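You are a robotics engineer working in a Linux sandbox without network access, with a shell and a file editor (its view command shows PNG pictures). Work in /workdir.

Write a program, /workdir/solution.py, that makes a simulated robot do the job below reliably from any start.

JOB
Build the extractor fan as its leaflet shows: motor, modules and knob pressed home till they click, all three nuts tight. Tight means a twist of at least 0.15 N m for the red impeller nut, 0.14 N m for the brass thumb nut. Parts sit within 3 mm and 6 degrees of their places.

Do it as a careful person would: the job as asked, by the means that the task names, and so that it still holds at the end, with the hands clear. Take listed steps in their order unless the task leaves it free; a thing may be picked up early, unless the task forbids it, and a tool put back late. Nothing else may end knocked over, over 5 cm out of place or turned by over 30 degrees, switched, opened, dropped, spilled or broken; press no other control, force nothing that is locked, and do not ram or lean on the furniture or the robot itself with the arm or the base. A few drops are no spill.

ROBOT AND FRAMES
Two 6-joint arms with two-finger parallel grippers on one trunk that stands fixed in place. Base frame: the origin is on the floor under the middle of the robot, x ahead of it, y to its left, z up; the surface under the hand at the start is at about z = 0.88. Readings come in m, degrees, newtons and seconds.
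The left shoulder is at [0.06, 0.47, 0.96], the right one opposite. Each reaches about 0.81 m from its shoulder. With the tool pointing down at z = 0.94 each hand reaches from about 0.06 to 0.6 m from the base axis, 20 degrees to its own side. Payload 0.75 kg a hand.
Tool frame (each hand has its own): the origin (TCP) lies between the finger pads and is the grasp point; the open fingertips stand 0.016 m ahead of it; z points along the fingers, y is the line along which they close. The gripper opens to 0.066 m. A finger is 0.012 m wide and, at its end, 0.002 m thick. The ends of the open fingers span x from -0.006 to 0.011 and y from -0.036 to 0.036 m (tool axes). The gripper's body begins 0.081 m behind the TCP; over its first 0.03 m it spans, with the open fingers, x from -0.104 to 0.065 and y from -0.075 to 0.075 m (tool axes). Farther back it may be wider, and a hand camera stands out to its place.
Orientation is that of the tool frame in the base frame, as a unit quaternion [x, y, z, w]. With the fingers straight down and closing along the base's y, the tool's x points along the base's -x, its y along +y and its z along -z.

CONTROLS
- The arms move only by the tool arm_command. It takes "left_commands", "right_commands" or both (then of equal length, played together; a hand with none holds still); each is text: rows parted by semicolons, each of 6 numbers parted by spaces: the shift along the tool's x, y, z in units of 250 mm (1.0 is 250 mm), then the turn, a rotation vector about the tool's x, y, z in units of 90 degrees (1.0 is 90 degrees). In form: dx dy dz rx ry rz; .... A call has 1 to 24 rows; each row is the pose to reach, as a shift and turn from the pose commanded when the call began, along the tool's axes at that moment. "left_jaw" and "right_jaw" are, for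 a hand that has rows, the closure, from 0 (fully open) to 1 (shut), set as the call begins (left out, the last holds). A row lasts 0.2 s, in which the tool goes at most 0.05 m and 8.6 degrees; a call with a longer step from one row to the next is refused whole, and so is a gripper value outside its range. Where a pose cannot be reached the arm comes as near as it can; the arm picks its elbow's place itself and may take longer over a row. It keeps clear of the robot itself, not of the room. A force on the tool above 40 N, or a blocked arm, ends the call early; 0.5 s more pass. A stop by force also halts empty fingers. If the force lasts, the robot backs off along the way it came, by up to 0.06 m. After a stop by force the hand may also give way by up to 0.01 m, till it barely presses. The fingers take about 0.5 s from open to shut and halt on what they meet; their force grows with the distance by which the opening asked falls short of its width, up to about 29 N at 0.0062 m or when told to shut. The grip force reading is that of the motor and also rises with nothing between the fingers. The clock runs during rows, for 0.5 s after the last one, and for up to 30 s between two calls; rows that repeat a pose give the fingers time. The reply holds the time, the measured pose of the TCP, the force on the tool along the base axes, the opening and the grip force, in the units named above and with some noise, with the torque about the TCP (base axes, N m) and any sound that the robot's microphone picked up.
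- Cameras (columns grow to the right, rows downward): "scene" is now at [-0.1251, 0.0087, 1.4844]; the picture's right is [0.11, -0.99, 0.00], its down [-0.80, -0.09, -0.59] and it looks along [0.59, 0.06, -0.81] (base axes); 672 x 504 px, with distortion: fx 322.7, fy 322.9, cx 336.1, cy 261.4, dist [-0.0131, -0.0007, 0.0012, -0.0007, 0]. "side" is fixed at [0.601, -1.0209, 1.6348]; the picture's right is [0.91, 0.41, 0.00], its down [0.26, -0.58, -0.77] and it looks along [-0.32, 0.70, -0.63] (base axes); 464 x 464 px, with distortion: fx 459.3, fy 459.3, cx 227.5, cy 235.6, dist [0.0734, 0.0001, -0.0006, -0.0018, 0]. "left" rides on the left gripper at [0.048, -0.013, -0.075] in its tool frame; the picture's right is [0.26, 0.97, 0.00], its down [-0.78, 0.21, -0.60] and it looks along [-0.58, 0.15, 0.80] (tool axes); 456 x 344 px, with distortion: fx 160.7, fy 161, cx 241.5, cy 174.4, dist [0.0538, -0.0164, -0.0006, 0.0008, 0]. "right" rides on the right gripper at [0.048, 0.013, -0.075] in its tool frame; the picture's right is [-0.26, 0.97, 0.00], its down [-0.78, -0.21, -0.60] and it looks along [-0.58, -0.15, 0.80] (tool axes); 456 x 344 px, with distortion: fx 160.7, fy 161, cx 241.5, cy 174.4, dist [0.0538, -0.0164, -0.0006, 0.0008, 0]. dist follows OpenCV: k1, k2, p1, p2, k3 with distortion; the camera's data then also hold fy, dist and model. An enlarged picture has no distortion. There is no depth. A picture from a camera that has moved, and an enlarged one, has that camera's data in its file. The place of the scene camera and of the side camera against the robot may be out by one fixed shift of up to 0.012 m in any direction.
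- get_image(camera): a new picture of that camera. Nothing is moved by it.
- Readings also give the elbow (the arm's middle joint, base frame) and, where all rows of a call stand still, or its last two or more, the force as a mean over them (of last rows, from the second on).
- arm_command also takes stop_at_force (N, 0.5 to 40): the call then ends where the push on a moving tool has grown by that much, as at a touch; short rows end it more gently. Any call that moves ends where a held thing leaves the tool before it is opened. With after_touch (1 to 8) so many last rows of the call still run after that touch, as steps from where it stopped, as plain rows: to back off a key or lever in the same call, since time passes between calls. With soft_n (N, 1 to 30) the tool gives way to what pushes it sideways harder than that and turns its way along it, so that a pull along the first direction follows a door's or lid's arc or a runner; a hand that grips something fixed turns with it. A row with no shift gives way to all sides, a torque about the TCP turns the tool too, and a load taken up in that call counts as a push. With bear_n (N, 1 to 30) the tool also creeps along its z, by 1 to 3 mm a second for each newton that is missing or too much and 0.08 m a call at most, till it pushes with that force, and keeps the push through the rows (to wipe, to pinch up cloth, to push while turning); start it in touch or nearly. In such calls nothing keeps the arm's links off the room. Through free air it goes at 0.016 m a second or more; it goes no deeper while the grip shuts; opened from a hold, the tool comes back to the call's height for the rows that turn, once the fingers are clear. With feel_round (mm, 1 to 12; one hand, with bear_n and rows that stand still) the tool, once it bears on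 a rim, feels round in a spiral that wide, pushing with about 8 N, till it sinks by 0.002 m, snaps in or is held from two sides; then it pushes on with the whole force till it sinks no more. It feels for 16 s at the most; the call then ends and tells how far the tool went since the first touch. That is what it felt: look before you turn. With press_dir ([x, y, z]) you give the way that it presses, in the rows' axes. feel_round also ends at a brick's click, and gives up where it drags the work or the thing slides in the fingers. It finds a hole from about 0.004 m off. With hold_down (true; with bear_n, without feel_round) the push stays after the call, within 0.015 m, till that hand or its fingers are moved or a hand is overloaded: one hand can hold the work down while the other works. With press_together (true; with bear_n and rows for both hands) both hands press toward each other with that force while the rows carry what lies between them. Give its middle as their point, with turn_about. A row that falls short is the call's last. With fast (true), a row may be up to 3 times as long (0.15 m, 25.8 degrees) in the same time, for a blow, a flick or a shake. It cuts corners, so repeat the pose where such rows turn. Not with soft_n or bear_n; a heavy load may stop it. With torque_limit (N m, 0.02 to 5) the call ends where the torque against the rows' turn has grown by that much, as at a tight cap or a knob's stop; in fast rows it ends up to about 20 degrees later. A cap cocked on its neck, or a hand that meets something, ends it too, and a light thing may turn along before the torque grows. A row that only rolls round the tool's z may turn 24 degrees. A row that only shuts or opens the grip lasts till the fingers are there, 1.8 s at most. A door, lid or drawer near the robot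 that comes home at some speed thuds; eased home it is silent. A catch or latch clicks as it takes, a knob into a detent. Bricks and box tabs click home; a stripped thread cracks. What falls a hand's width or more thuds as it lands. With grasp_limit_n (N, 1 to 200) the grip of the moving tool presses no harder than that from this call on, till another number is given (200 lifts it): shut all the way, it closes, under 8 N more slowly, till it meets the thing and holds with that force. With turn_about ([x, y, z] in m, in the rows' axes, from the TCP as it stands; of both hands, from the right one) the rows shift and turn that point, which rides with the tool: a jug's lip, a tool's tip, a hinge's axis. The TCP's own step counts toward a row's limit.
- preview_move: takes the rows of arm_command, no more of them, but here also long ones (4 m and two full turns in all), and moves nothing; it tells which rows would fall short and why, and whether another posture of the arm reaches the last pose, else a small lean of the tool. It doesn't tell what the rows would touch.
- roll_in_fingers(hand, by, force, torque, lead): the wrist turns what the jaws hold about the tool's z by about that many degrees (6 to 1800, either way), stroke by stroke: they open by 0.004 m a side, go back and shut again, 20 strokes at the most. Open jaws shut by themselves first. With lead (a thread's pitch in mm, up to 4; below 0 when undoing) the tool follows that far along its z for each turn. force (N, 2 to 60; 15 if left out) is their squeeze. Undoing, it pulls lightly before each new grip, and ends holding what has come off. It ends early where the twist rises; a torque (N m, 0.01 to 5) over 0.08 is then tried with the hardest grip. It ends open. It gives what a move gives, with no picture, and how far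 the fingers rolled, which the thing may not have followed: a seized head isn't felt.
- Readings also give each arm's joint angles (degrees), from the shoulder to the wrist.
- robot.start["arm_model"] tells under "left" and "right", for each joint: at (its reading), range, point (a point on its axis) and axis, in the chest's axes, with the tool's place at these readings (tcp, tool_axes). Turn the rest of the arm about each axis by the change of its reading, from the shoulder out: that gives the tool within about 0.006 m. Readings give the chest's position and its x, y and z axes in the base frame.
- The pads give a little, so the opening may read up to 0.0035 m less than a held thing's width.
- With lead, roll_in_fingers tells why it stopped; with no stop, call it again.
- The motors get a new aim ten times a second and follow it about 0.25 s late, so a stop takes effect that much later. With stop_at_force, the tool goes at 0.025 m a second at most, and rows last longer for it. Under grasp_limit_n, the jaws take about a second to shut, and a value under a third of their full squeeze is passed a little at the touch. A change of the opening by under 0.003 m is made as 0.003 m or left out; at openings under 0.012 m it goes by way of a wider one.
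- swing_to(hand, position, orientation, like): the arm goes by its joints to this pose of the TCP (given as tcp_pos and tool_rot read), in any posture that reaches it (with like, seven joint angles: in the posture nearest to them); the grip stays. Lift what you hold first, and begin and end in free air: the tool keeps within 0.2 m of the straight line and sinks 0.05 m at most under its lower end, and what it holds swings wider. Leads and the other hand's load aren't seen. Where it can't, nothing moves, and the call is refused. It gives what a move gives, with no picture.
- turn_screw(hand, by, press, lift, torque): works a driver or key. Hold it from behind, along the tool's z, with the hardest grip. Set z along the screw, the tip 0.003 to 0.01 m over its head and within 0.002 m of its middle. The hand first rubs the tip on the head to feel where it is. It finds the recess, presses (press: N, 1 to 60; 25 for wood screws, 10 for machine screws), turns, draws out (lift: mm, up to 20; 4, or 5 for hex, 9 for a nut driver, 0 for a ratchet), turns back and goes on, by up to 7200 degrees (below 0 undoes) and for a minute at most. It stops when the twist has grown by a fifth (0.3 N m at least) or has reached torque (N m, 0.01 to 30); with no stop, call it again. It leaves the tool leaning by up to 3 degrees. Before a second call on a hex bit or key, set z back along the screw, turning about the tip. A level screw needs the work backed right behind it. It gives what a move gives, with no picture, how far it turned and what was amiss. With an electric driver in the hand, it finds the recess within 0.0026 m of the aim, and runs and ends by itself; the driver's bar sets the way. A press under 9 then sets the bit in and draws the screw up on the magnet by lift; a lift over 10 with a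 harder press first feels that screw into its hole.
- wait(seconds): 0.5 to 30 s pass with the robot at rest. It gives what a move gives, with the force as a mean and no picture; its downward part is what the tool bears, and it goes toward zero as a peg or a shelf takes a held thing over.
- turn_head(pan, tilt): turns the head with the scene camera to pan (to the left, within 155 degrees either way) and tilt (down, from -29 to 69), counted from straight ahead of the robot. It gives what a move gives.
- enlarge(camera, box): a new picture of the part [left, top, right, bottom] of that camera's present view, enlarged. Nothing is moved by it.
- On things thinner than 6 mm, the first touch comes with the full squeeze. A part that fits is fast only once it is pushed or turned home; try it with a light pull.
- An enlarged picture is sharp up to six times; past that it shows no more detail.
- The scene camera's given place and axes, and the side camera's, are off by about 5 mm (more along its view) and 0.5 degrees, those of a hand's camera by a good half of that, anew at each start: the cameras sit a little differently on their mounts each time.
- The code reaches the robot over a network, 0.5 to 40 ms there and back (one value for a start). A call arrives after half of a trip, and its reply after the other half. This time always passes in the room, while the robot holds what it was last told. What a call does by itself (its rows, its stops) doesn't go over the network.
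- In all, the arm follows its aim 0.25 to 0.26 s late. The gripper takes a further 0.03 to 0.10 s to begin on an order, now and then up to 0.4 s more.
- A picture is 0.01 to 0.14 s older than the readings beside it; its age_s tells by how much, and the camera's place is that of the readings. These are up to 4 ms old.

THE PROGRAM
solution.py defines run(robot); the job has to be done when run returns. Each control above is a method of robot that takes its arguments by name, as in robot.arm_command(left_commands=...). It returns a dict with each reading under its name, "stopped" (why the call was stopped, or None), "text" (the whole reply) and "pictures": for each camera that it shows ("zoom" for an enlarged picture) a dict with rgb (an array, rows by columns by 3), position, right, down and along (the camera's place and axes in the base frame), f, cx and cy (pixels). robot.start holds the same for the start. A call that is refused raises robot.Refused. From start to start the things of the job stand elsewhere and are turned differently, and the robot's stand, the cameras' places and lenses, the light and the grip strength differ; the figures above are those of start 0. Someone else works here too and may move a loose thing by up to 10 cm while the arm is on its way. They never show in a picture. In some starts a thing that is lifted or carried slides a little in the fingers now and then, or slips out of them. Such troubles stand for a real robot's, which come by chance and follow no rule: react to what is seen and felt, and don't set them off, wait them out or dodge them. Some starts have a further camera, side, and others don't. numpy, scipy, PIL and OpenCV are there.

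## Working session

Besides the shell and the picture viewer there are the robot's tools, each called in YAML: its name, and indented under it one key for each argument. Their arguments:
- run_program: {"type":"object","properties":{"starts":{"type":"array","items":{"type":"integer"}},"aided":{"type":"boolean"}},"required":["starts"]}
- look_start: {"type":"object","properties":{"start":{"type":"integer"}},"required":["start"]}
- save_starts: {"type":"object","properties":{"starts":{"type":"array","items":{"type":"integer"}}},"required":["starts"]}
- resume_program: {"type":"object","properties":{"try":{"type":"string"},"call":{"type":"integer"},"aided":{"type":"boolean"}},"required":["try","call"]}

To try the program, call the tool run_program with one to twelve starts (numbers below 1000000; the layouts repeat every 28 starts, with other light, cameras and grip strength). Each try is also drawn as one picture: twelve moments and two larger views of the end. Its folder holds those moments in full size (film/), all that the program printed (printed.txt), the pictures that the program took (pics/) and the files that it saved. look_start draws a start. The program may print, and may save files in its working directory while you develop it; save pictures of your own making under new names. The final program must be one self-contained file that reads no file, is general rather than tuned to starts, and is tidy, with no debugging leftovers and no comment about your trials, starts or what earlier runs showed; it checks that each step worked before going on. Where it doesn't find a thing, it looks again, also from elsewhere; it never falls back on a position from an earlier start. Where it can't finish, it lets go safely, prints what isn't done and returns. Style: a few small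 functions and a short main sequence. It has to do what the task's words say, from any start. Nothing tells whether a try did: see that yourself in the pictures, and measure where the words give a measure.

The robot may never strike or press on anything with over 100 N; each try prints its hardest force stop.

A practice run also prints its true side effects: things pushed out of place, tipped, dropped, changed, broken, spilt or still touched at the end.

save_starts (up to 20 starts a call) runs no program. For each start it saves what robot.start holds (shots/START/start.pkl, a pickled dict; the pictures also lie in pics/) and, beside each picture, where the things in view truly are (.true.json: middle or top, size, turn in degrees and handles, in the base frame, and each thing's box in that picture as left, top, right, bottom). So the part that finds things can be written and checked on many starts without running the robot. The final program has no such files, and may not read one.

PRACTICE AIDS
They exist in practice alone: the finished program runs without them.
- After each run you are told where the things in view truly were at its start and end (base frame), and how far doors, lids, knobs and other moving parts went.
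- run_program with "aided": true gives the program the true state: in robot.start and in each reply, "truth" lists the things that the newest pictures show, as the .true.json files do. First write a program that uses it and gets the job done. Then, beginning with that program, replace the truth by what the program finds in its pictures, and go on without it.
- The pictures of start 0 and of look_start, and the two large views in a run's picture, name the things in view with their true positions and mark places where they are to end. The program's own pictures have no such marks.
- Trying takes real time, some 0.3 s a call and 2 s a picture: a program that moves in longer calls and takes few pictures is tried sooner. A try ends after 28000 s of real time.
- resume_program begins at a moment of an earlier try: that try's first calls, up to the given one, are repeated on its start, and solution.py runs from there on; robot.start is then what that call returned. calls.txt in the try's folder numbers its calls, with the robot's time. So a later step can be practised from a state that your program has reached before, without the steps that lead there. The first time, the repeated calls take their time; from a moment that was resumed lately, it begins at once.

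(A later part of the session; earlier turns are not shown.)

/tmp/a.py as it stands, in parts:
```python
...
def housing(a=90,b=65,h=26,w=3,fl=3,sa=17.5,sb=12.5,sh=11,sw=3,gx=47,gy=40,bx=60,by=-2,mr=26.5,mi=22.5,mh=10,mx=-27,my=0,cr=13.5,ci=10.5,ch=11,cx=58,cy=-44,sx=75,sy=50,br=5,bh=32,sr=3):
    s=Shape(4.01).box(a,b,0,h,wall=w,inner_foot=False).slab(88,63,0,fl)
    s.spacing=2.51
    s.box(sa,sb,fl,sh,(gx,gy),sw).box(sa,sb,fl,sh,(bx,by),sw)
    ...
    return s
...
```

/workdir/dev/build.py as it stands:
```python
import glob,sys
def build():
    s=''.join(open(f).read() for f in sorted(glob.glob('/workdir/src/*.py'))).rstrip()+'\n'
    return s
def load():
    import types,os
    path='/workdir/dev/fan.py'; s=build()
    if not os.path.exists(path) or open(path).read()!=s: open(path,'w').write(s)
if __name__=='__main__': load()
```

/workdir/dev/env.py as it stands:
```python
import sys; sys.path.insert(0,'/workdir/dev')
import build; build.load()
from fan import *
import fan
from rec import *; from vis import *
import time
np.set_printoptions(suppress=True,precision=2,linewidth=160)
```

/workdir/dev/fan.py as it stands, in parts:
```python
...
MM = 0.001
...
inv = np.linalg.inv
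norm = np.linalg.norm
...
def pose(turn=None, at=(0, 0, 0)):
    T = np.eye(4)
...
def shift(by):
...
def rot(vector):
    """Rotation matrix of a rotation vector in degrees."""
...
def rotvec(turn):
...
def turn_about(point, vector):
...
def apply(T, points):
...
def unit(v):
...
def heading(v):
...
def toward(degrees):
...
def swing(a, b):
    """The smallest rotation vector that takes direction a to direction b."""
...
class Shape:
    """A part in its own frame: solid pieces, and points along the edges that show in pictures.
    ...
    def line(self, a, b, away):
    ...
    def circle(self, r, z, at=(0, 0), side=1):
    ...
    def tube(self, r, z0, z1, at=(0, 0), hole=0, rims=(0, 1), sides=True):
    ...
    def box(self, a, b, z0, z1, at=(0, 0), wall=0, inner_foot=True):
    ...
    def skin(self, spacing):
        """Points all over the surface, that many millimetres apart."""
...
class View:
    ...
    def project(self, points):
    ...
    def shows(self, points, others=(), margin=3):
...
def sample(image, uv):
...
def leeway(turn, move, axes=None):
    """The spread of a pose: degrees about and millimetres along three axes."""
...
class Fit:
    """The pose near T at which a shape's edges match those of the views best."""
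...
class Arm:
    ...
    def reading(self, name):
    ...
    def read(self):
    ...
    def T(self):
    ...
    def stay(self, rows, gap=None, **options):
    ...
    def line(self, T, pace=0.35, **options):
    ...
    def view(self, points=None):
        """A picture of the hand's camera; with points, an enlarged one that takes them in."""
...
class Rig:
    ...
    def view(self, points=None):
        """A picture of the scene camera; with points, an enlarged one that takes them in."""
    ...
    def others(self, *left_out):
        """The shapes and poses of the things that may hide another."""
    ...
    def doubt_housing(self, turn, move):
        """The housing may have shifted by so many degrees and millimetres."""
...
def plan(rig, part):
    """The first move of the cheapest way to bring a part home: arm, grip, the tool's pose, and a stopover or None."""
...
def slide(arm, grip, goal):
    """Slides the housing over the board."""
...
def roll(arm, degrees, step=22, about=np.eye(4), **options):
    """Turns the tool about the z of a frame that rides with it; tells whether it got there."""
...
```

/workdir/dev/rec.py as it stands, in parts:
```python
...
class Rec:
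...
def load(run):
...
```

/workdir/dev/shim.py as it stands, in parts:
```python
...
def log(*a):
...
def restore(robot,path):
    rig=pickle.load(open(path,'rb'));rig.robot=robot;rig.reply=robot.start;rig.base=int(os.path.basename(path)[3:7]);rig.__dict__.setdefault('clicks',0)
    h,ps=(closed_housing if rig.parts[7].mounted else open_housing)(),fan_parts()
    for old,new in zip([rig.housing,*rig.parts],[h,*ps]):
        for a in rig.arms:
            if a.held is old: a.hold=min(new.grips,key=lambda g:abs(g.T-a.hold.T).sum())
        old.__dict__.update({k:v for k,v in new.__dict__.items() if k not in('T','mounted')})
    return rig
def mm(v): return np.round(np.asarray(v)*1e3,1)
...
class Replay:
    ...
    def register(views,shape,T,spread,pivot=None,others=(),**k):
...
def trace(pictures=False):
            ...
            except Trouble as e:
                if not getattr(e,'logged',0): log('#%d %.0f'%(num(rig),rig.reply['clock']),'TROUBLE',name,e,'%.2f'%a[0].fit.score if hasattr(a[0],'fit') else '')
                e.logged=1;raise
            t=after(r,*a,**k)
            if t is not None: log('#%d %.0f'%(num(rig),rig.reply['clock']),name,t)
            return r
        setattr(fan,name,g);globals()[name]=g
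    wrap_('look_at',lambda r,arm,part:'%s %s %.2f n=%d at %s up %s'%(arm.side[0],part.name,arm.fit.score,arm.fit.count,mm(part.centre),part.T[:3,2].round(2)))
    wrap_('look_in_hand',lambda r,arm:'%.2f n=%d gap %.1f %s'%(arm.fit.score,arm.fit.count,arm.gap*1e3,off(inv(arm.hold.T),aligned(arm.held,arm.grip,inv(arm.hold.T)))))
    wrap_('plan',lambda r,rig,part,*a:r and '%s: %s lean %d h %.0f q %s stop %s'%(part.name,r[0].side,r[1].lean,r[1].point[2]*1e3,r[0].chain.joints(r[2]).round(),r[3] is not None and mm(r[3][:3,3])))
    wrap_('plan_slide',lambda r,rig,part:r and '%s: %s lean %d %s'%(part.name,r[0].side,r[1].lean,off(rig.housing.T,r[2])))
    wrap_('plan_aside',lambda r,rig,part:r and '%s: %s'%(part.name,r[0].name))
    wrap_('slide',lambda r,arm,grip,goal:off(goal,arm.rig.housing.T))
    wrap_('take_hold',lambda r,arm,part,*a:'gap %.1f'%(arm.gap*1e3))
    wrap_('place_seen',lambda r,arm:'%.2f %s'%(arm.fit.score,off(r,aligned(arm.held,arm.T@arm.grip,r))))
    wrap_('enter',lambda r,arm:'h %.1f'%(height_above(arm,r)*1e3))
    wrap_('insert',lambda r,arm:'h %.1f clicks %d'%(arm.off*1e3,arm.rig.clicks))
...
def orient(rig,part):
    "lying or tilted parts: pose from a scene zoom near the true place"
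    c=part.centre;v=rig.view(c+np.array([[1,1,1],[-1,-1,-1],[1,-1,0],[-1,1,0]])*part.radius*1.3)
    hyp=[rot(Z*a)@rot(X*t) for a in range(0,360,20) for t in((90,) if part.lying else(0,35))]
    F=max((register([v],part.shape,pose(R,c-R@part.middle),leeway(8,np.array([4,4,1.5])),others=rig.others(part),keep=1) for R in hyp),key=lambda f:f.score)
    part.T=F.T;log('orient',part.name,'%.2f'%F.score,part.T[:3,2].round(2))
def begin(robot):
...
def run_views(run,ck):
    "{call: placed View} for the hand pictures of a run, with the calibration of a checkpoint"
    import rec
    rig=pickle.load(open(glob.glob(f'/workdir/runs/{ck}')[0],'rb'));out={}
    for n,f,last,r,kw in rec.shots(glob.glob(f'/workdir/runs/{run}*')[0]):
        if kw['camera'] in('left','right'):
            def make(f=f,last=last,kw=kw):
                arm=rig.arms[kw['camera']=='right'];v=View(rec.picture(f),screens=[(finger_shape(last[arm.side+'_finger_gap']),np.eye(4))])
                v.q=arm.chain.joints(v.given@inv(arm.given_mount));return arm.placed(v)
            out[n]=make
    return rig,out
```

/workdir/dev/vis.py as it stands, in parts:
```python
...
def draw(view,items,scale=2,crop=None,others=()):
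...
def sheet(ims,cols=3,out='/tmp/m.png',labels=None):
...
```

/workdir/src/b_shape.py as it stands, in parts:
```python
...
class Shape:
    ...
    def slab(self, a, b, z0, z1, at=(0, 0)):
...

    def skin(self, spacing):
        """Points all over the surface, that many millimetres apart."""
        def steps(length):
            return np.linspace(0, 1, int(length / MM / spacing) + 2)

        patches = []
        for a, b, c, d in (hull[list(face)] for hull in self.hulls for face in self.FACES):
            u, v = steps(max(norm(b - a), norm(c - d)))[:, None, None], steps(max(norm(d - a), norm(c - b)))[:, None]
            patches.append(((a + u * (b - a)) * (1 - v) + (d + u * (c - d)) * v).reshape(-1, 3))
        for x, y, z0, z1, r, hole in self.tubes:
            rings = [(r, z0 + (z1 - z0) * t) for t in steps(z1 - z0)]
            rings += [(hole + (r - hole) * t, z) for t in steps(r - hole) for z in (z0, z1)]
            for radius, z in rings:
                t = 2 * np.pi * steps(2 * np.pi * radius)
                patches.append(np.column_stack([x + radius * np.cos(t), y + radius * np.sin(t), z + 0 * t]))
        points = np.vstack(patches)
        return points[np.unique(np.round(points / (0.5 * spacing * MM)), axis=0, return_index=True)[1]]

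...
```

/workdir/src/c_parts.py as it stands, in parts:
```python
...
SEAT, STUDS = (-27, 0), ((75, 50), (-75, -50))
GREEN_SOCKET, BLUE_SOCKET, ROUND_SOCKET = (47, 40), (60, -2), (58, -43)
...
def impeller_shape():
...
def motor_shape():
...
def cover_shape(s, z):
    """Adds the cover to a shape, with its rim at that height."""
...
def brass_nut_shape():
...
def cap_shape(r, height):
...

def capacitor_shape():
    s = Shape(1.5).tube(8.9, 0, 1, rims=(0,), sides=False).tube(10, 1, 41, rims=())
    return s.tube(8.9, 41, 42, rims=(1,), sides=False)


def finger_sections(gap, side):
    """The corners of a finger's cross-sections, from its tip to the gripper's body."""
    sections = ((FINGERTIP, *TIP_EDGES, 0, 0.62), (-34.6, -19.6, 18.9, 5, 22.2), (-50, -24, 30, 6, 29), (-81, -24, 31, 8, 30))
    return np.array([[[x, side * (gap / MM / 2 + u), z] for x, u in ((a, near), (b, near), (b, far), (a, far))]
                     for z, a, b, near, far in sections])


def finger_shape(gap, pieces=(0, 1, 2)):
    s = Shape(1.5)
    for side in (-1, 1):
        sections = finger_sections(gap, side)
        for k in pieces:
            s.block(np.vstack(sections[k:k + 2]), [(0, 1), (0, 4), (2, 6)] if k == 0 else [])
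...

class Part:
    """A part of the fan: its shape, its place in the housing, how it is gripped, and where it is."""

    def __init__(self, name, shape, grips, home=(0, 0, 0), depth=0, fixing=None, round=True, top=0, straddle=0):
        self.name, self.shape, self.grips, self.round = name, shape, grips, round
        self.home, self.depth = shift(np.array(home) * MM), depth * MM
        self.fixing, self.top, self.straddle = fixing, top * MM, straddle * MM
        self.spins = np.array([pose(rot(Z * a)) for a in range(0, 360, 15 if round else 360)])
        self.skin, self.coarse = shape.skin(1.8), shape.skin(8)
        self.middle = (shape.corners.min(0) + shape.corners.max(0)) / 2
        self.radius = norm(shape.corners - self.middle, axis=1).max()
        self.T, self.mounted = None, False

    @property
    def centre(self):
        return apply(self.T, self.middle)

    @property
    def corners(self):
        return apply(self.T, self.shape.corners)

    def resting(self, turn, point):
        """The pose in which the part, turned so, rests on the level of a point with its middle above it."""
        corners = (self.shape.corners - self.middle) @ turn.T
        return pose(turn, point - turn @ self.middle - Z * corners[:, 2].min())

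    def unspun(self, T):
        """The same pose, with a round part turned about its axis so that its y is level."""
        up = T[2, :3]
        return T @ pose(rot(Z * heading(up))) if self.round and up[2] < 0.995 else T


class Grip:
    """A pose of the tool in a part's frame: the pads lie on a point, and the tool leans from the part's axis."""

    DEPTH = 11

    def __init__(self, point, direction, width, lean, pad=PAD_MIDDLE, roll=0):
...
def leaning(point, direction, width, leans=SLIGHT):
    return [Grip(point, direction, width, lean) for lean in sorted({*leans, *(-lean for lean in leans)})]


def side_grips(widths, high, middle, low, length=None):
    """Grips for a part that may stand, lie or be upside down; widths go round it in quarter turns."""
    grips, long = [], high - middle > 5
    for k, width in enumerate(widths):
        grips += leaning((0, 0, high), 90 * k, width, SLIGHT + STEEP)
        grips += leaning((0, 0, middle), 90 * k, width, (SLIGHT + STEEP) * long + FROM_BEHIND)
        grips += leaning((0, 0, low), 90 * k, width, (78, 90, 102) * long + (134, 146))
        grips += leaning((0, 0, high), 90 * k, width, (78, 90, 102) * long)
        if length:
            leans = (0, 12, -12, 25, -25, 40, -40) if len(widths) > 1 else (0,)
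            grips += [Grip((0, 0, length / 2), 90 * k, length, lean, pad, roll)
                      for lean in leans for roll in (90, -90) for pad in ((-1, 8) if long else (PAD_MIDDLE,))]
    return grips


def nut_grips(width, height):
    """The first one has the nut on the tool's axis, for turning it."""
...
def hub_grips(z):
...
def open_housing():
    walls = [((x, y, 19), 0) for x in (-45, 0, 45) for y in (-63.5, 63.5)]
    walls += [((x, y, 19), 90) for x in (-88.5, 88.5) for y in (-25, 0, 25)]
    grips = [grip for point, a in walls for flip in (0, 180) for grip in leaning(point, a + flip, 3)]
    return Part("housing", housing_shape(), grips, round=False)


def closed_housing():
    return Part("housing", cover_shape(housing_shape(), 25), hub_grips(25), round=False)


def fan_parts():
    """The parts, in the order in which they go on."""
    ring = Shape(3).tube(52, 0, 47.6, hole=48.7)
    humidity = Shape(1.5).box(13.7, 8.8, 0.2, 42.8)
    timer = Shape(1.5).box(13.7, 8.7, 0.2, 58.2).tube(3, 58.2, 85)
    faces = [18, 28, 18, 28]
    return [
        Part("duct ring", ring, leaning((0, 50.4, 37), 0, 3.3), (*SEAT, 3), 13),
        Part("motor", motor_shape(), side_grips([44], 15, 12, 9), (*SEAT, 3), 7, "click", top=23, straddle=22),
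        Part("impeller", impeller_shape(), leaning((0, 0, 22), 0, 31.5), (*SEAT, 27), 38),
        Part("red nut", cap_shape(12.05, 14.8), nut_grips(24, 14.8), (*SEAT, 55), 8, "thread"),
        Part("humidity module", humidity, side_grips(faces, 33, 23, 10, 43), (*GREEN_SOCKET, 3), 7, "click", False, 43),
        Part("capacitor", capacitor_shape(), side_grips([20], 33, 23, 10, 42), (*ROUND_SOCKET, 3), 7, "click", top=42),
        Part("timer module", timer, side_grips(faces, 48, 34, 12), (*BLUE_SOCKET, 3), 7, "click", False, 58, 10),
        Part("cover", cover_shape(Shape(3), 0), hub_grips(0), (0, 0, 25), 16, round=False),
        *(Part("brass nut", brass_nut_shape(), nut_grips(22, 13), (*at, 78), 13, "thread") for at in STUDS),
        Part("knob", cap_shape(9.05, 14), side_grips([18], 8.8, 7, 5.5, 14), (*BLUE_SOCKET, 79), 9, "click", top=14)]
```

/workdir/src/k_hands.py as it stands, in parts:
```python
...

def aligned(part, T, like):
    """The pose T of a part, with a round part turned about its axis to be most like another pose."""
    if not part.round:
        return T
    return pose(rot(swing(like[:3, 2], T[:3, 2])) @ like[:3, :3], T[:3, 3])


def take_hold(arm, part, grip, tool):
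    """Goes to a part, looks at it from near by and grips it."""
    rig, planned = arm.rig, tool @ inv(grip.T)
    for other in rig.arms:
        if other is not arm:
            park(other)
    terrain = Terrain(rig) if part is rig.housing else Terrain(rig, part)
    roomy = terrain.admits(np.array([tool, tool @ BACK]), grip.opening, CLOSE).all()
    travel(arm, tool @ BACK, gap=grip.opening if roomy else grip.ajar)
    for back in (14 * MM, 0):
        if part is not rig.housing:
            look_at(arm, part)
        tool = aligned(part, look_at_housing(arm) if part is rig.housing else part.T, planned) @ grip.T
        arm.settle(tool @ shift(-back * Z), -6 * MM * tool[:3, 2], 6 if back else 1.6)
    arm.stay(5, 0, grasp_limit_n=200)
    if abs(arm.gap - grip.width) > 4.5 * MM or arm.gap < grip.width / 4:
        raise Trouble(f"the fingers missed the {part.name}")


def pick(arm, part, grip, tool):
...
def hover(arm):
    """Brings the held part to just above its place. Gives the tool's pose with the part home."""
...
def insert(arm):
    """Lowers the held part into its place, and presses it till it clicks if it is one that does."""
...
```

View /tmp/m.png

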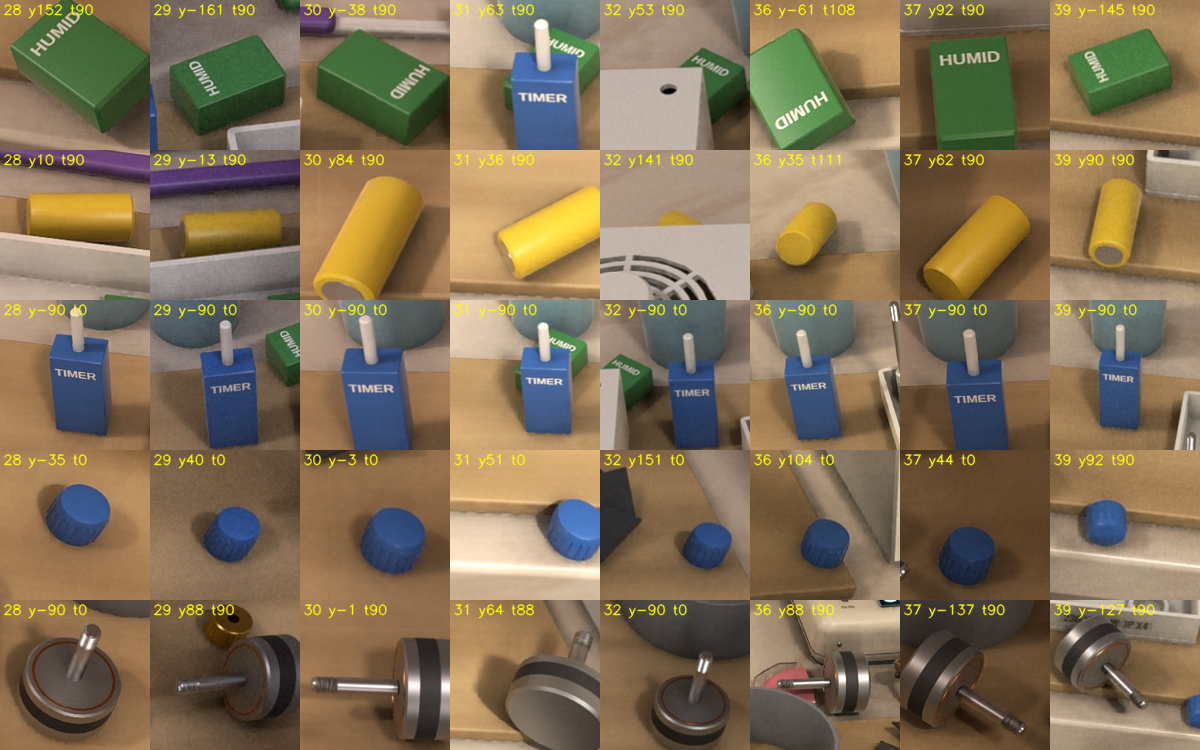

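```bash
cd /workdir && cat > dev/sub.py <<'E'
def sub(f,a,b,n=1):
    f=f if f[0]=='/' else '/workdir/'+f
    s=open(f).read();assert a in s,(f,a[:60]);open(f,'w').write(s.replace(a,b,n))
def between(f,a,b,new):
    f='/workdir/'+f;s=open(f).read();i=s.index(a);j=s.index(b,i+1) if b else len(s);open(f,'w').write(s[:i]+new+s[j:])
E
python - <<'E'
import sys;sys.path.insert(0,'/workdir/dev')
from sub import *
f='src/c_parts.py'
between(f,'def capacitor_shape','def finger_sections','''def capacitor_shape():
    s = Shape(1.5).tube(8.9, 0, 1, rims=(0,), sides=False).tube(10, 1, 41)
    return s.tube(8.9, 41, 42, rims=(1,), sides=False).circle(7.1, 42.1)


def end_mark(z, inner, outer):
    """Points on a spot in the middle of an end face, points round that spot, and the way that they face."""
    ring = np.array([toward(a) for a in range(0, 360, 30)])
    return [((np.vstack([ring * inner, ring * inner / 2]) + z * Z) * MM, (ring * outer + z * Z) * MM, Z if z else -Z)]


def label_marks():
    band = np.array([[x, 0, z] for x in range(-10, 11) for z in (34, 35, 36, 37)]) * MM
    return [(band + 9 * MM * side, band + 9 * MM * (side - Z), side) for side in (Y, -Y)]


''')
between(f,'class Part:','    @property\n    def centre','''class Part:
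    """A part of the fan: its shape, its place in the housing, how it is gripped, and where it is.

    It looks the same after each of so many folds of a turn. Its marks tell one end from the other.
    To press it home, the fingers straddle whatever stands out of its top."""

    def __init__(self, name, shape, grips, home=(0, 0, 0), depth=0, fixing=None, folds=24, top=0, straddle=0, marks=()):
        self.name, self.shape, self.grips, self.marks = name, shape, grips, marks
        self.home, self.depth = shift(np.array(home) * MM), depth * MM
        self.fixing, self.top, self.straddle = fixing, top * MM, straddle * MM
        self.round, self.spins = folds > 2, np.array([pose(rot(Z * k * 360 / folds)) for k in range(folds)])
        self.skin, self.coarse = shape.skin(1.8), shape.skin(8)
        self.middle = (shape.corners.min(0) + shape.corners.max(0)) / 2
        self.radius = norm(shape.corners - self.middle, axis=1).max()
        self.flip = turn_about(self.middle, 180 * X)
        self.T, self.votes, self.mounted = None, 0, False

''')
sub(f,'''        return T @ pose(rot(Z * heading(up))) if self.round and up[2] < 0.995 else T
''','''        return T @ pose(rot(Z * heading(up))) if self.round and up[2] < 0.995 else T

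    def aligned(self, T, like):
        """The same pose, with the part turned about its axis to be most like another pose."""
        if self.round:
            return pose(rot(swing(like[:3, 2], T[:3, 2])) @ like[:3, :3], T[:3, 3])
        return max(T @ self.spins, key=lambda spun: spun[:3, 0] @ like[:3, 0])
''')
sub(f,'grips, round=False)','grips, folds=1)');sub(f,'hub_grips(25), round=False)','hub_grips(25), folds=1)')
between(f,'    faces = [18',None,'''    return [
        Part("duct ring", ring, leaning((0, 50.4, 37), 0, 3.3), (*SEAT, 3), 13),
        Part("motor", motor_shape(), side_grips([44], 15, 12, 9), (*SEAT, 3), 7, "click", top=23, straddle=22),
        Part("impeller", impeller_shape(), leaning((0, 0, 22), 0, 31.5), (*SEAT, 27), 38),
        Part("red nut", cap_shape(12.05, 14.8), nut_grips(24, 14.8), (*SEAT, 55), 8, "thread", marks=end_mark(0, 2.4, 8)),
        Part("humidity module", humidity, side_grips([18, 28], 33, 23, 10, 43), (*GREEN_SOCKET, 3), 7, "click", 2, 43,
             marks=label_marks()),
        Part("capacitor", capacitor_shape(), side_grips([20], 33, 23, 10, 42), (*ROUND_SOCKET, 3), 7, "click", top=42,
             marks=end_mark(42, 5, 8)),
        Part("timer module", timer, side_grips([18, 28], 48, 34, 12), (*BLUE_SOCKET, 3), 7, "click", 2, 58, 10),
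        Part("cover", cover_shape(Shape(3), 0), hub_grips(0), (0, 0, 25), 16, folds=1),
        *(Part("brass nut", brass_nut_shape(), nut_grips(22, 13), (*at, 78), 13, "thread") for at in STUDS),
        Part("knob", cap_shape(9.05, 14), side_grips([18], 8.8, 7, 5.5, 14), (*BLUE_SOCKET, 79), 9, "click", top=14,
             marks=end_mark(0, 2, 6))]


''')
f='src/k_hands.py'
between(f,'def aligned(','def take_hold','')
import re
s=open('/workdir/'+f).read();s=s.replace('aligned(part, ','part.aligned(');open('/workdir/'+f,'w').write(s)
open('/workdir/src/j_find.py','w').write('''# ---------------------------------------------------------------- finding the parts

def mark_vote(view, part, T, others):
    """Positive if the view shows the part's marks where they would be in that pose, negative if it shows none."""
    vote = 0
    for spot, surround, normal in part.marks:
        points = apply(T, np.vstack([spot, surround]))
        facing = unit(view.eye - points.mean(0)) @ T[:3, :3] @ normal
        if facing > 0.3 and view.shows(points, others).mean() > 0.85:
            colours = np.log(sample(view.rgb, view.project(points)) + 10)
            contrast = np.percentile(norm(colours[:len(spot)] - np.median(colours[len(spot):], 0), axis=1), 75)
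            vote += facing * np.clip(np.log(contrast / 0.3 + 1e-3), -1, 1)
    return vote


def check_ends(view, part, others):
    """Weighs which end of the part is its top; tells whether that changed."""
    part.votes += mark_vote(view, part, part.T, others) - mark_vote(view, part, part.T @ part.flip, others)
    flipped = part.votes < 0
    if flipped:
        part.T, part.votes = part.T @ part.flip, -part.votes
    return flipped


''')
f='dev/shim.py'
s=open('/workdir/'+f).read();s=s.replace('aligned(arm.held,','arm.held.aligned(');open('/workdir/'+f,'w').write(s)
sub(f,"    part.T=F.T;log('orient',part.name,'%.2f'%F.score,part.T[:3,2].round(2))","    part.T=F.T;check_ends(v,part,rig.others(part));log('orient',part.name,'%.2f'%F.score,part.T[:3,2].round(2),'votes %.2f'%part.votes)")
sub(f,"if k not in('T','mounted')})","if k not in('T','mounted','votes')});old.__dict__.setdefault('votes',0)")
E
cat > solution.py <<'E'
exec(open('/workdir/dev/env.py').read())
import shim
from shim import *
def run(robot):
    robot=Rec(robot);rig=restore(robot,glob.glob('/workdir/runs/023_start0/ck_*_fail.pkl')[0]);trace()
    p=rig.parts[4];p.T=rig.housing.T@p.home
    arm,g,tool,stop=fan.plan(rig,p);fan.pick(arm,p,g,tool)
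    def rel(tool): return mm((arm.T@arm.grip-tool@arm.grip)[:3,3])
    for rnd in range(6):
        tool=fan.hover(arm);log('ray',unit(apply(tool@arm.grip,0*Z)-(arm.T@arm.mount)[:3,3]))
        for k in range(7):
            goal=shift(toward(60*k+30*(rnd//2))*(k>0)*0.8*MM)@tool
            arm.line(shift((p.depth+8*MM)*Z)@goal,rest=0)
            if rnd%2:
                arm.line(shift((p.depth-6*MM)*Z)@goal,0.05);a='line'
            else:
                arm.line(shift((p.depth+3*MM)*Z)@goal,0.15,learn=0.3);a=rel(tool)
                arm.stay(8,bear_n=3,press_dir=[float(v) for v in -arm.aim[2,:3]])
            log('PECK',mm((goal-tool)[:2,3]),a,rel(tool),rotvec(arm.T@inv(tool)).round(1),arm.reading('wrist_force')[2],'IN' if rel(tool)[2]<4.5 else '')
        arm.line(shift((p.depth+10*MM)*Z)@tool);rig.doubt_housing(.5,1.5)
E
python -c "exec(open('/workdir/dev/env.py').read());fan_parts()"
```

```text
(no output)
```

resume_program:
  try: "023_start0"
  call: 370
  aided: true

```text
start 0: the program ran to its end; ended at 719 s after 158 calls; force stops 0; side effects: xf sensor is still touched; picture: runs/024_start0/film.png
truly, at the start (base frame, m): fan housing middle [0.332, 0.02, 0.934], turned -90.0 degrees; grey duct ring middle [0.377, -0.155, 0.913], turned -90.0 degrees; black impeller middle [0.384, -0.284, 0.903], turned -90.0 degrees; fan cover middle [0.388, 0.356, 0.922], turned -144.0 degrees; fan motor middle [0.27, -0.125, 0.92], turned -90.0 degrees; red impeller nut middle [0.227, -0.271, 0.897], turned 6.0 degrees; blue timer module middle [0.387, 0.155, 0.931], turned -90.0 degrees; green humidity module middle [0.223, 0.236, 0.898], turned 152.0 degrees; yellow capacitor middle [0.425, 0.004, 0.899], turned 10.0 degrees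; brass thumb nut middle [0.268, -0.197, 0.895], turned -107.0 degrees; brass thumb nut middle [0.224, -0.036, 0.895], turned 62.0 degrees; blue timer knob middle [0.303, -0.245, 0.896], turned -35.0 degrees; fan parts board middle [0.332, 0.01, 0.884], turned -90.0 degrees; tooth mug middle [0.494, 0.165, 0.928], turned 0.0 degrees; toothbrush middle [0.471, -0.035, 0.888], turned -92.0 degrees; toothbrush middle [0.504, -0.025, 0.888], turned -88.0 degrees
truly, at the end (base frame, m): fan housing middle [0.336, -0.045, 0.934], turned -90.0 degrees; grey duct ring middle [0.336, -0.018, 0.917], turned -30.0 degrees; black impeller middle [0.335, -0.019, 0.931], turned -8.0 degrees; fan cover middle [0.39, 0.358, 0.922], turned -144.0 degrees; fan motor middle [0.336, -0.018, 0.924], turned -114.0 degrees; red impeller nut middle [0.336, -0.018, 0.953], turned 1.0 degrees; blue timer module middle [0.388, 0.156, 0.931], turned -90.0 degrees; green humidity module middle [0.374, -0.092, 0.935], turned 89.0 degrees; yellow capacitor middle [0.428, 0.005, 0.899], turned 10.0 degrees; brass thumb nut middle [0.269, -0.196, 0.895], turned -107.0 degrees; brass thumb nut middle [0.225, -0.035, 0.895], turned 62.0 degrees; blue timer knob middle [0.304, -0.244, 0.896], turned -35.0 degrees; fan parts board middle [0.333, 0.011, 0.884], turned -90.0 degrees; toothbrush middle [0.471, -0.035, 0.888], turned -92.0 degrees; toothbrush middle [0.504, -0.025, 0.888], turned -88.0 degrees; dental retainer middle [0.489, -0.2, 0.885], turned 0.0 degrees
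truly, parts that move: ultraviolet steriliser start button slides from 0 (shut) to 3 (open) mm: -0 at the start, -0 to -0 on the way, -0 at the end; ultrasonic cleaner start button slides from 0 (shut) to 3 (open) mm: -0 at the start, -0 to -0 on the way, -0 at the end; counter top left drawer slides from 0 (shut) to 391 (open) mm: 0 at the start, 0 to 0 on the way, 0 at the end
```

```bash
cd /workdir && grep -E 'PECK|ray|plan|TROU|heard|housing' runs/024_start0/log.txt | cut -c1-130
```

```text
#370 496 plan humidity module: right lean -12 h 33 q [ 53.  35.  63.  -7.  92. 144.] stop False
   housing right 0.63 n=541 [-2.   1.9  0. ] mm [0.1 0.1 0.1] deg
   housing right 0.61 n=438 [-1.4  1.1  0.1] mm [0.  0.1 0. ] deg
ray [-0.13 -0.47 -0.87]
PECK [0. 0.] [-0.4 -0.3 10.3] [-0.1 -0.2  6.2] [ 0.2 -0.1 -0.1] 5.5 
PECK [0.4 0.7] [0.8 0.3 9.3] [1.1 1.  5.9] [ 0.2 -0.2  0.1] -0.9 
PECK [-0.4  0.7] [-0.8 -0.9  7.4] [-0.8 -1.   6. ] [ 0.2 -0.1 -0.2] 8.5 
PECK [-0.8  0. ] [-0.2 -0.2 10. ] [-0.3 -0.7  5.8] [-0.3  0.  -0.1] -1.5 
PECK [-0.4 -0.7] [-1.8 -1.4  5.9] [-1.3 -0.7  5.8] [ 0.2 -0.2  0.1] 9.1 
PECK [ 0.4 -0.7] [ 1.4 -0.2 10. ] [ 1.1 -0.6  5.9] [ 0.1 -0.  -0.2] -1.4 
PECK [0.8 0. ] [ 0.2 -1.5  7.8] [ 0.6 -1.7  5.7] [-0.1  0.1  0. ] 1.6 
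   housing right 0.60 n=449 [-1.1  1.   0.1] mm [-0.   0.   0.1] deg
   housing right 0.62 n=446 [-0.4  0.  -0.1] mm [-0.  0.  0.] deg
ray [-0.12 -0.47 -0.87]
PECK [0. 0.] line [-0.1  0.5  5.6] [ 0.4 -0.3  0.2] 19.4 
PECK [0.4 0.7] line [0.8 1.8 5.8] [ 0.3 -0.2  0.2] 17.3 
PECK [-0.4  0.7] line [0.7 1.4 5.8] [ 0.4 -0.3 -0.2] 15.4 
PECK [-0.8  0. ] line [0.3 0.9 6.1] [ 0.4 -0.4 -0.3] 9.8 
PECK [-0.4 -0.7] line [0.1 0.5 6. ] [ 0.5 -0.3 -0.2] 17.1 
PECK [ 0.4 -0.7] line [ 2.  -0.6  5.8] [ 0.  -0.3 -0.2] 15.8 
PECK [0.8 0. ] line [2.  0.8 5.7] [ 0.4 -0.4 -0.1] 1.2 
   housing right 0.63 n=451 [-0.2  0.2  0. ] mm [-0.   0.   0.1] deg
   housing right 0.63 n=466 [-0.3 -0.  -0. ] mm [-0.  0.  0.] deg
ray [-0.12 -0.47 -0.87]
PECK [0. 0.] [ 0.  -0.3  9. ] [0.4 0.2 6.1] [ 0.1  0.  -0. ] -0.3 
PECK [0.  0.8] [-0.1 -0.9  8.2] [-0.  -0.6  6.1] [ 0.4 -0.4 -0.4] 10.6 
PECK [-0.7  0.4] [ 1.2  1.  14.5] [1.4 1.2 5.8] [ 0.6 -0.4  0. ] 15.5 
PECK [-0.7 -0.4] [ 0.1  0.4 12. ] [0.  0.3 6.3] [ 0.4 -0.  -0. ] 8.0 
PECK [ 0.  -0.8] [ 0.1 -0.4 10.9] [-0.2 -0.8  6.3] [ 0.1 -0.3 -0.1] -2.2 
PECK [ 0.7 -0.4] [-0.1 -2.3  6.1] [ 0.3 -2.   6.2] [ 0.3 -0.1 -0.1] 8.7 
PECK [0.7 0.4] [1.6 0.7 9.3] [1.8 0.9 6. ] [ 0.  -0.   0.1] 3.1 
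   housing right 0.62 n=475 [-0.3  0.2 -0.1] mm [-0.   0.   0.1] deg
   housing right 0.61 n=463 [-0.2 -0.1 -0. ] mm [-0.  0.  0.] deg
ray [-0.12 -0.46 -0.88]
PECK [0. 0.] line [-0.5 -0.7  5.9] [-0.3  0.1  0.1] 19.1 
PECK [0.  0.8] line [0.  0.7 5.9] [ 0.2 -0.   0.3] 17.4 
PECK [-0.7  0.4] line [0.1 1.  5.9] [ 0.2 -0.5  0.2] 11.0 
PECK [-0.7 -0.4] line [-1.2  0.2  6.1] [ 0.1 -0.2  0.2] 15.8 
PECK [ 0.  -0.8] line [-0.7  0.5  6.1] [ 0.3 -0.2  0. ] 14.8 
PECK [ 0.7 -0.4] line [0.9 0.7 5.9] [ 0.3 -0.1  0.3] 11.4 
PECK [0.7 0.4] line [1.7 0.5 6. ] [ 0.2 -0.3 -0.1] 14.3 
   housing right 0.62 n=473 [-0.2  0.4 -0.1] mm [-0.   0.   0.1] deg
   housing right 0.62 n=482 [-0.1 -0.2 -0.1] mm [-0.  0.  0.] deg
ray [-0.11 -0.45 -0.88]
PECK [0. 0.] [ 0.4 -0.3 10.8] [0.6 0.1 6. ] [-0.1  0.   0.2] -1.0 
PECK [-0.4  0.7] [ 0.2 -0.6  9.9] [ 0.2 -0.5  6.5] [ 0.4 -0.3 -0.1] 10.4 
PECK [-0.8  0. ] [-0.3  1.3 12.3] [0.6 2.5 6.5] [ 0.6 -0.5  0.3] 4.2 
PECK [-0.4 -0.7] [-1.  -0.8  9.9] [-1.4 -1.8  6.3] [-0.4  0.1  0. ] -0.4 
PECK [ 0.4 -0.7] [-0.4 -1.4  9.3] [-0.3 -1.3  6.2] [0.2 0.  0.2] 10.2 
PECK [0.8 0. ] [ 1.8 -0.2 10.9] [ 1.6 -0.3  2.8] [-0.1 -0.2 -0.1] 2.1 IN
PECK [0.4 0.7] [ 0.4 -0.5  6.8] [ 0.5 -0.8 -0.6] [ 0.2 -0.5  0.2] 6.8 IN
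   housing right 0.61 n=434 [-0.1 -0.4 -0.1] mm [-0.   0.  -0.1] deg
   housing right 0.62 n=469 [ 0.  -0.1  0. ] mm [-0.  0. -0.] deg
ray [-0.12 -0.46 -0.88]
PECK [0. 0.] line [-0.3 -0.4  5.9] [ 0.1 -0.2 -0. ] 11.8 
PECK [-0.4  0.7] line [0.4 0.6 6. ] [ 0.3 -0.3  0.1] 18.4 
PECK [-0.8  0. ] line [-0.5  0.8  5.7] [ 0.3 -0.2  0.1] 17.5 
PECK [-0.4 -0.7] line [-0.4  0.3  5.8] [ 0.5 -0.2  0.2] 11.6 
PECK [ 0.4 -0.7] line [ 1.3 -0.8  5.7] [ 0.2 -0.3 -0.2] 13.9 
PECK [0.8 0. ] line [2.1 0.3 5.7] [ 0.3 -0.5 -0.2] 15.2 
PECK [0.4 0.7] line [2.4 1.4 5.9] [ 0.3 -0.5 -0.1] 16.1 
```

```bash
cd /workdir
python - <<'E'
import sys;sys.path.insert(0,'/workdir/dev')
from sub import *
sub('src/b_shape.py','    def skin(self','''    def bevelled(self, a, b, height, bevel):
        """A box that stands on the origin, with its edges bevelled."""
        for k, normal in enumerate((X, Y, Z)):
            half = np.array([a, b, height / 2]) - bevel * (1 - normal)
            self.slab(*half[:2], height / 2 - half[2], height / 2 + half[2])
            u, v = np.delete(np.diag(half), k, 0)
            for side in (normal, -normal):
                face = side * half + height / 2 * Z + [u + v, v - u, -u - v, u - v]
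                for p, q in zip(face, np.roll(face, -1, 0)):
                    self.line(p, q, side + unit(p + q - 2 * face.mean(0)) / 2)
        return self

    def skin(self''')
E
cat > /tmp/b.py <<'E'
exec(open('/workdir/dev/env.py').read())
from shim import *
import re
cases=[]
for run in('023_start0','023_start5'):
    rig,views=run_views(run,run+'/ck_*_fail.pkl');_,lg=load('/workdir/runs/'+run);tr={e[0]:e[3].get('truth') for e in lg}
    for l in open(f'/workdir/runs/{run}/log.txt'):
        m=re.match(r'#(\d+) \d+ look_at . humidity module .* at \[(.*?)\] up \[(.*?)\]',l)
        if m:
            n=int(m[1]);c=np.array(m[2].split(),float)*MM;t=[t for t in tr[n] if t['name'][:5]=='green'][0]
            R=rot(Z*t['yaw'])@rot(X*t['tilt']);v=views[n]();p=fan_parts()[4]
            F=register([v],p.shape,pose(R,c-R@p.middle),leeway(3,3));cases.append((v,F.T,F.score))
print([round(c[2],2) for c in cases])
def sc(a,b,h,c):
    s=Shape(1.5).bevelled(a,b,h,c);F=[Fit([v],s,T,leeway(2,2),reach=3) for v,T,_ in cases];return np.mean([f.score for f in F]),F,s
for c in(.5,.7,.85,1,1.2): print(c,[round(sc(14,9,h,c)[0],3) for h in(42,42.5,43,43.5,44)])
_,F,s=sc(14,9,43,.85)
sheet([draw(cases[k][0],[(s,F[k].T)],1) for k in(1,4,6,9)],2)
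E
python /tmp/b.py
```

```text
[0.72, 0.68, 0.73, 0.67, 0.63, 0.69, 0.63, 0.69, 0.77, 0.67]
0.5 [np.float64(0.515), np.float64(0.568), np.float64(0.593), np.float64(0.597), np.float64(0.587)]
0.7 [np.float64(0.517), np.float64(0.584), np.float64(0.584), np.float64(0.576), np.float64(0.571)]
0.85 [np.float64(0.495), np.float64(0.535), np.float64(0.539), np.float64(0.538), np.float64(0.537)]
1 [np.float64(0.465), np.float64(0.472), np.float64(0.501), np.float64(0.509), np.float64(0.512)]
1.2 [np.float64(0.447), np.float64(0.447), np.float64(0.461), np.float64(0.485), np.float64(0.499)]
```

View /tmp/m.png

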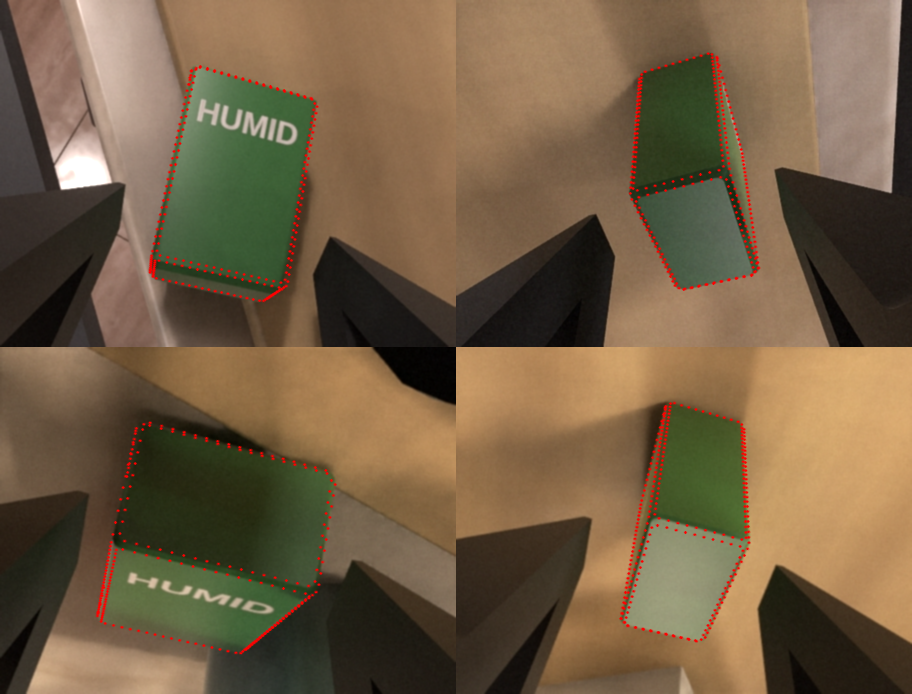

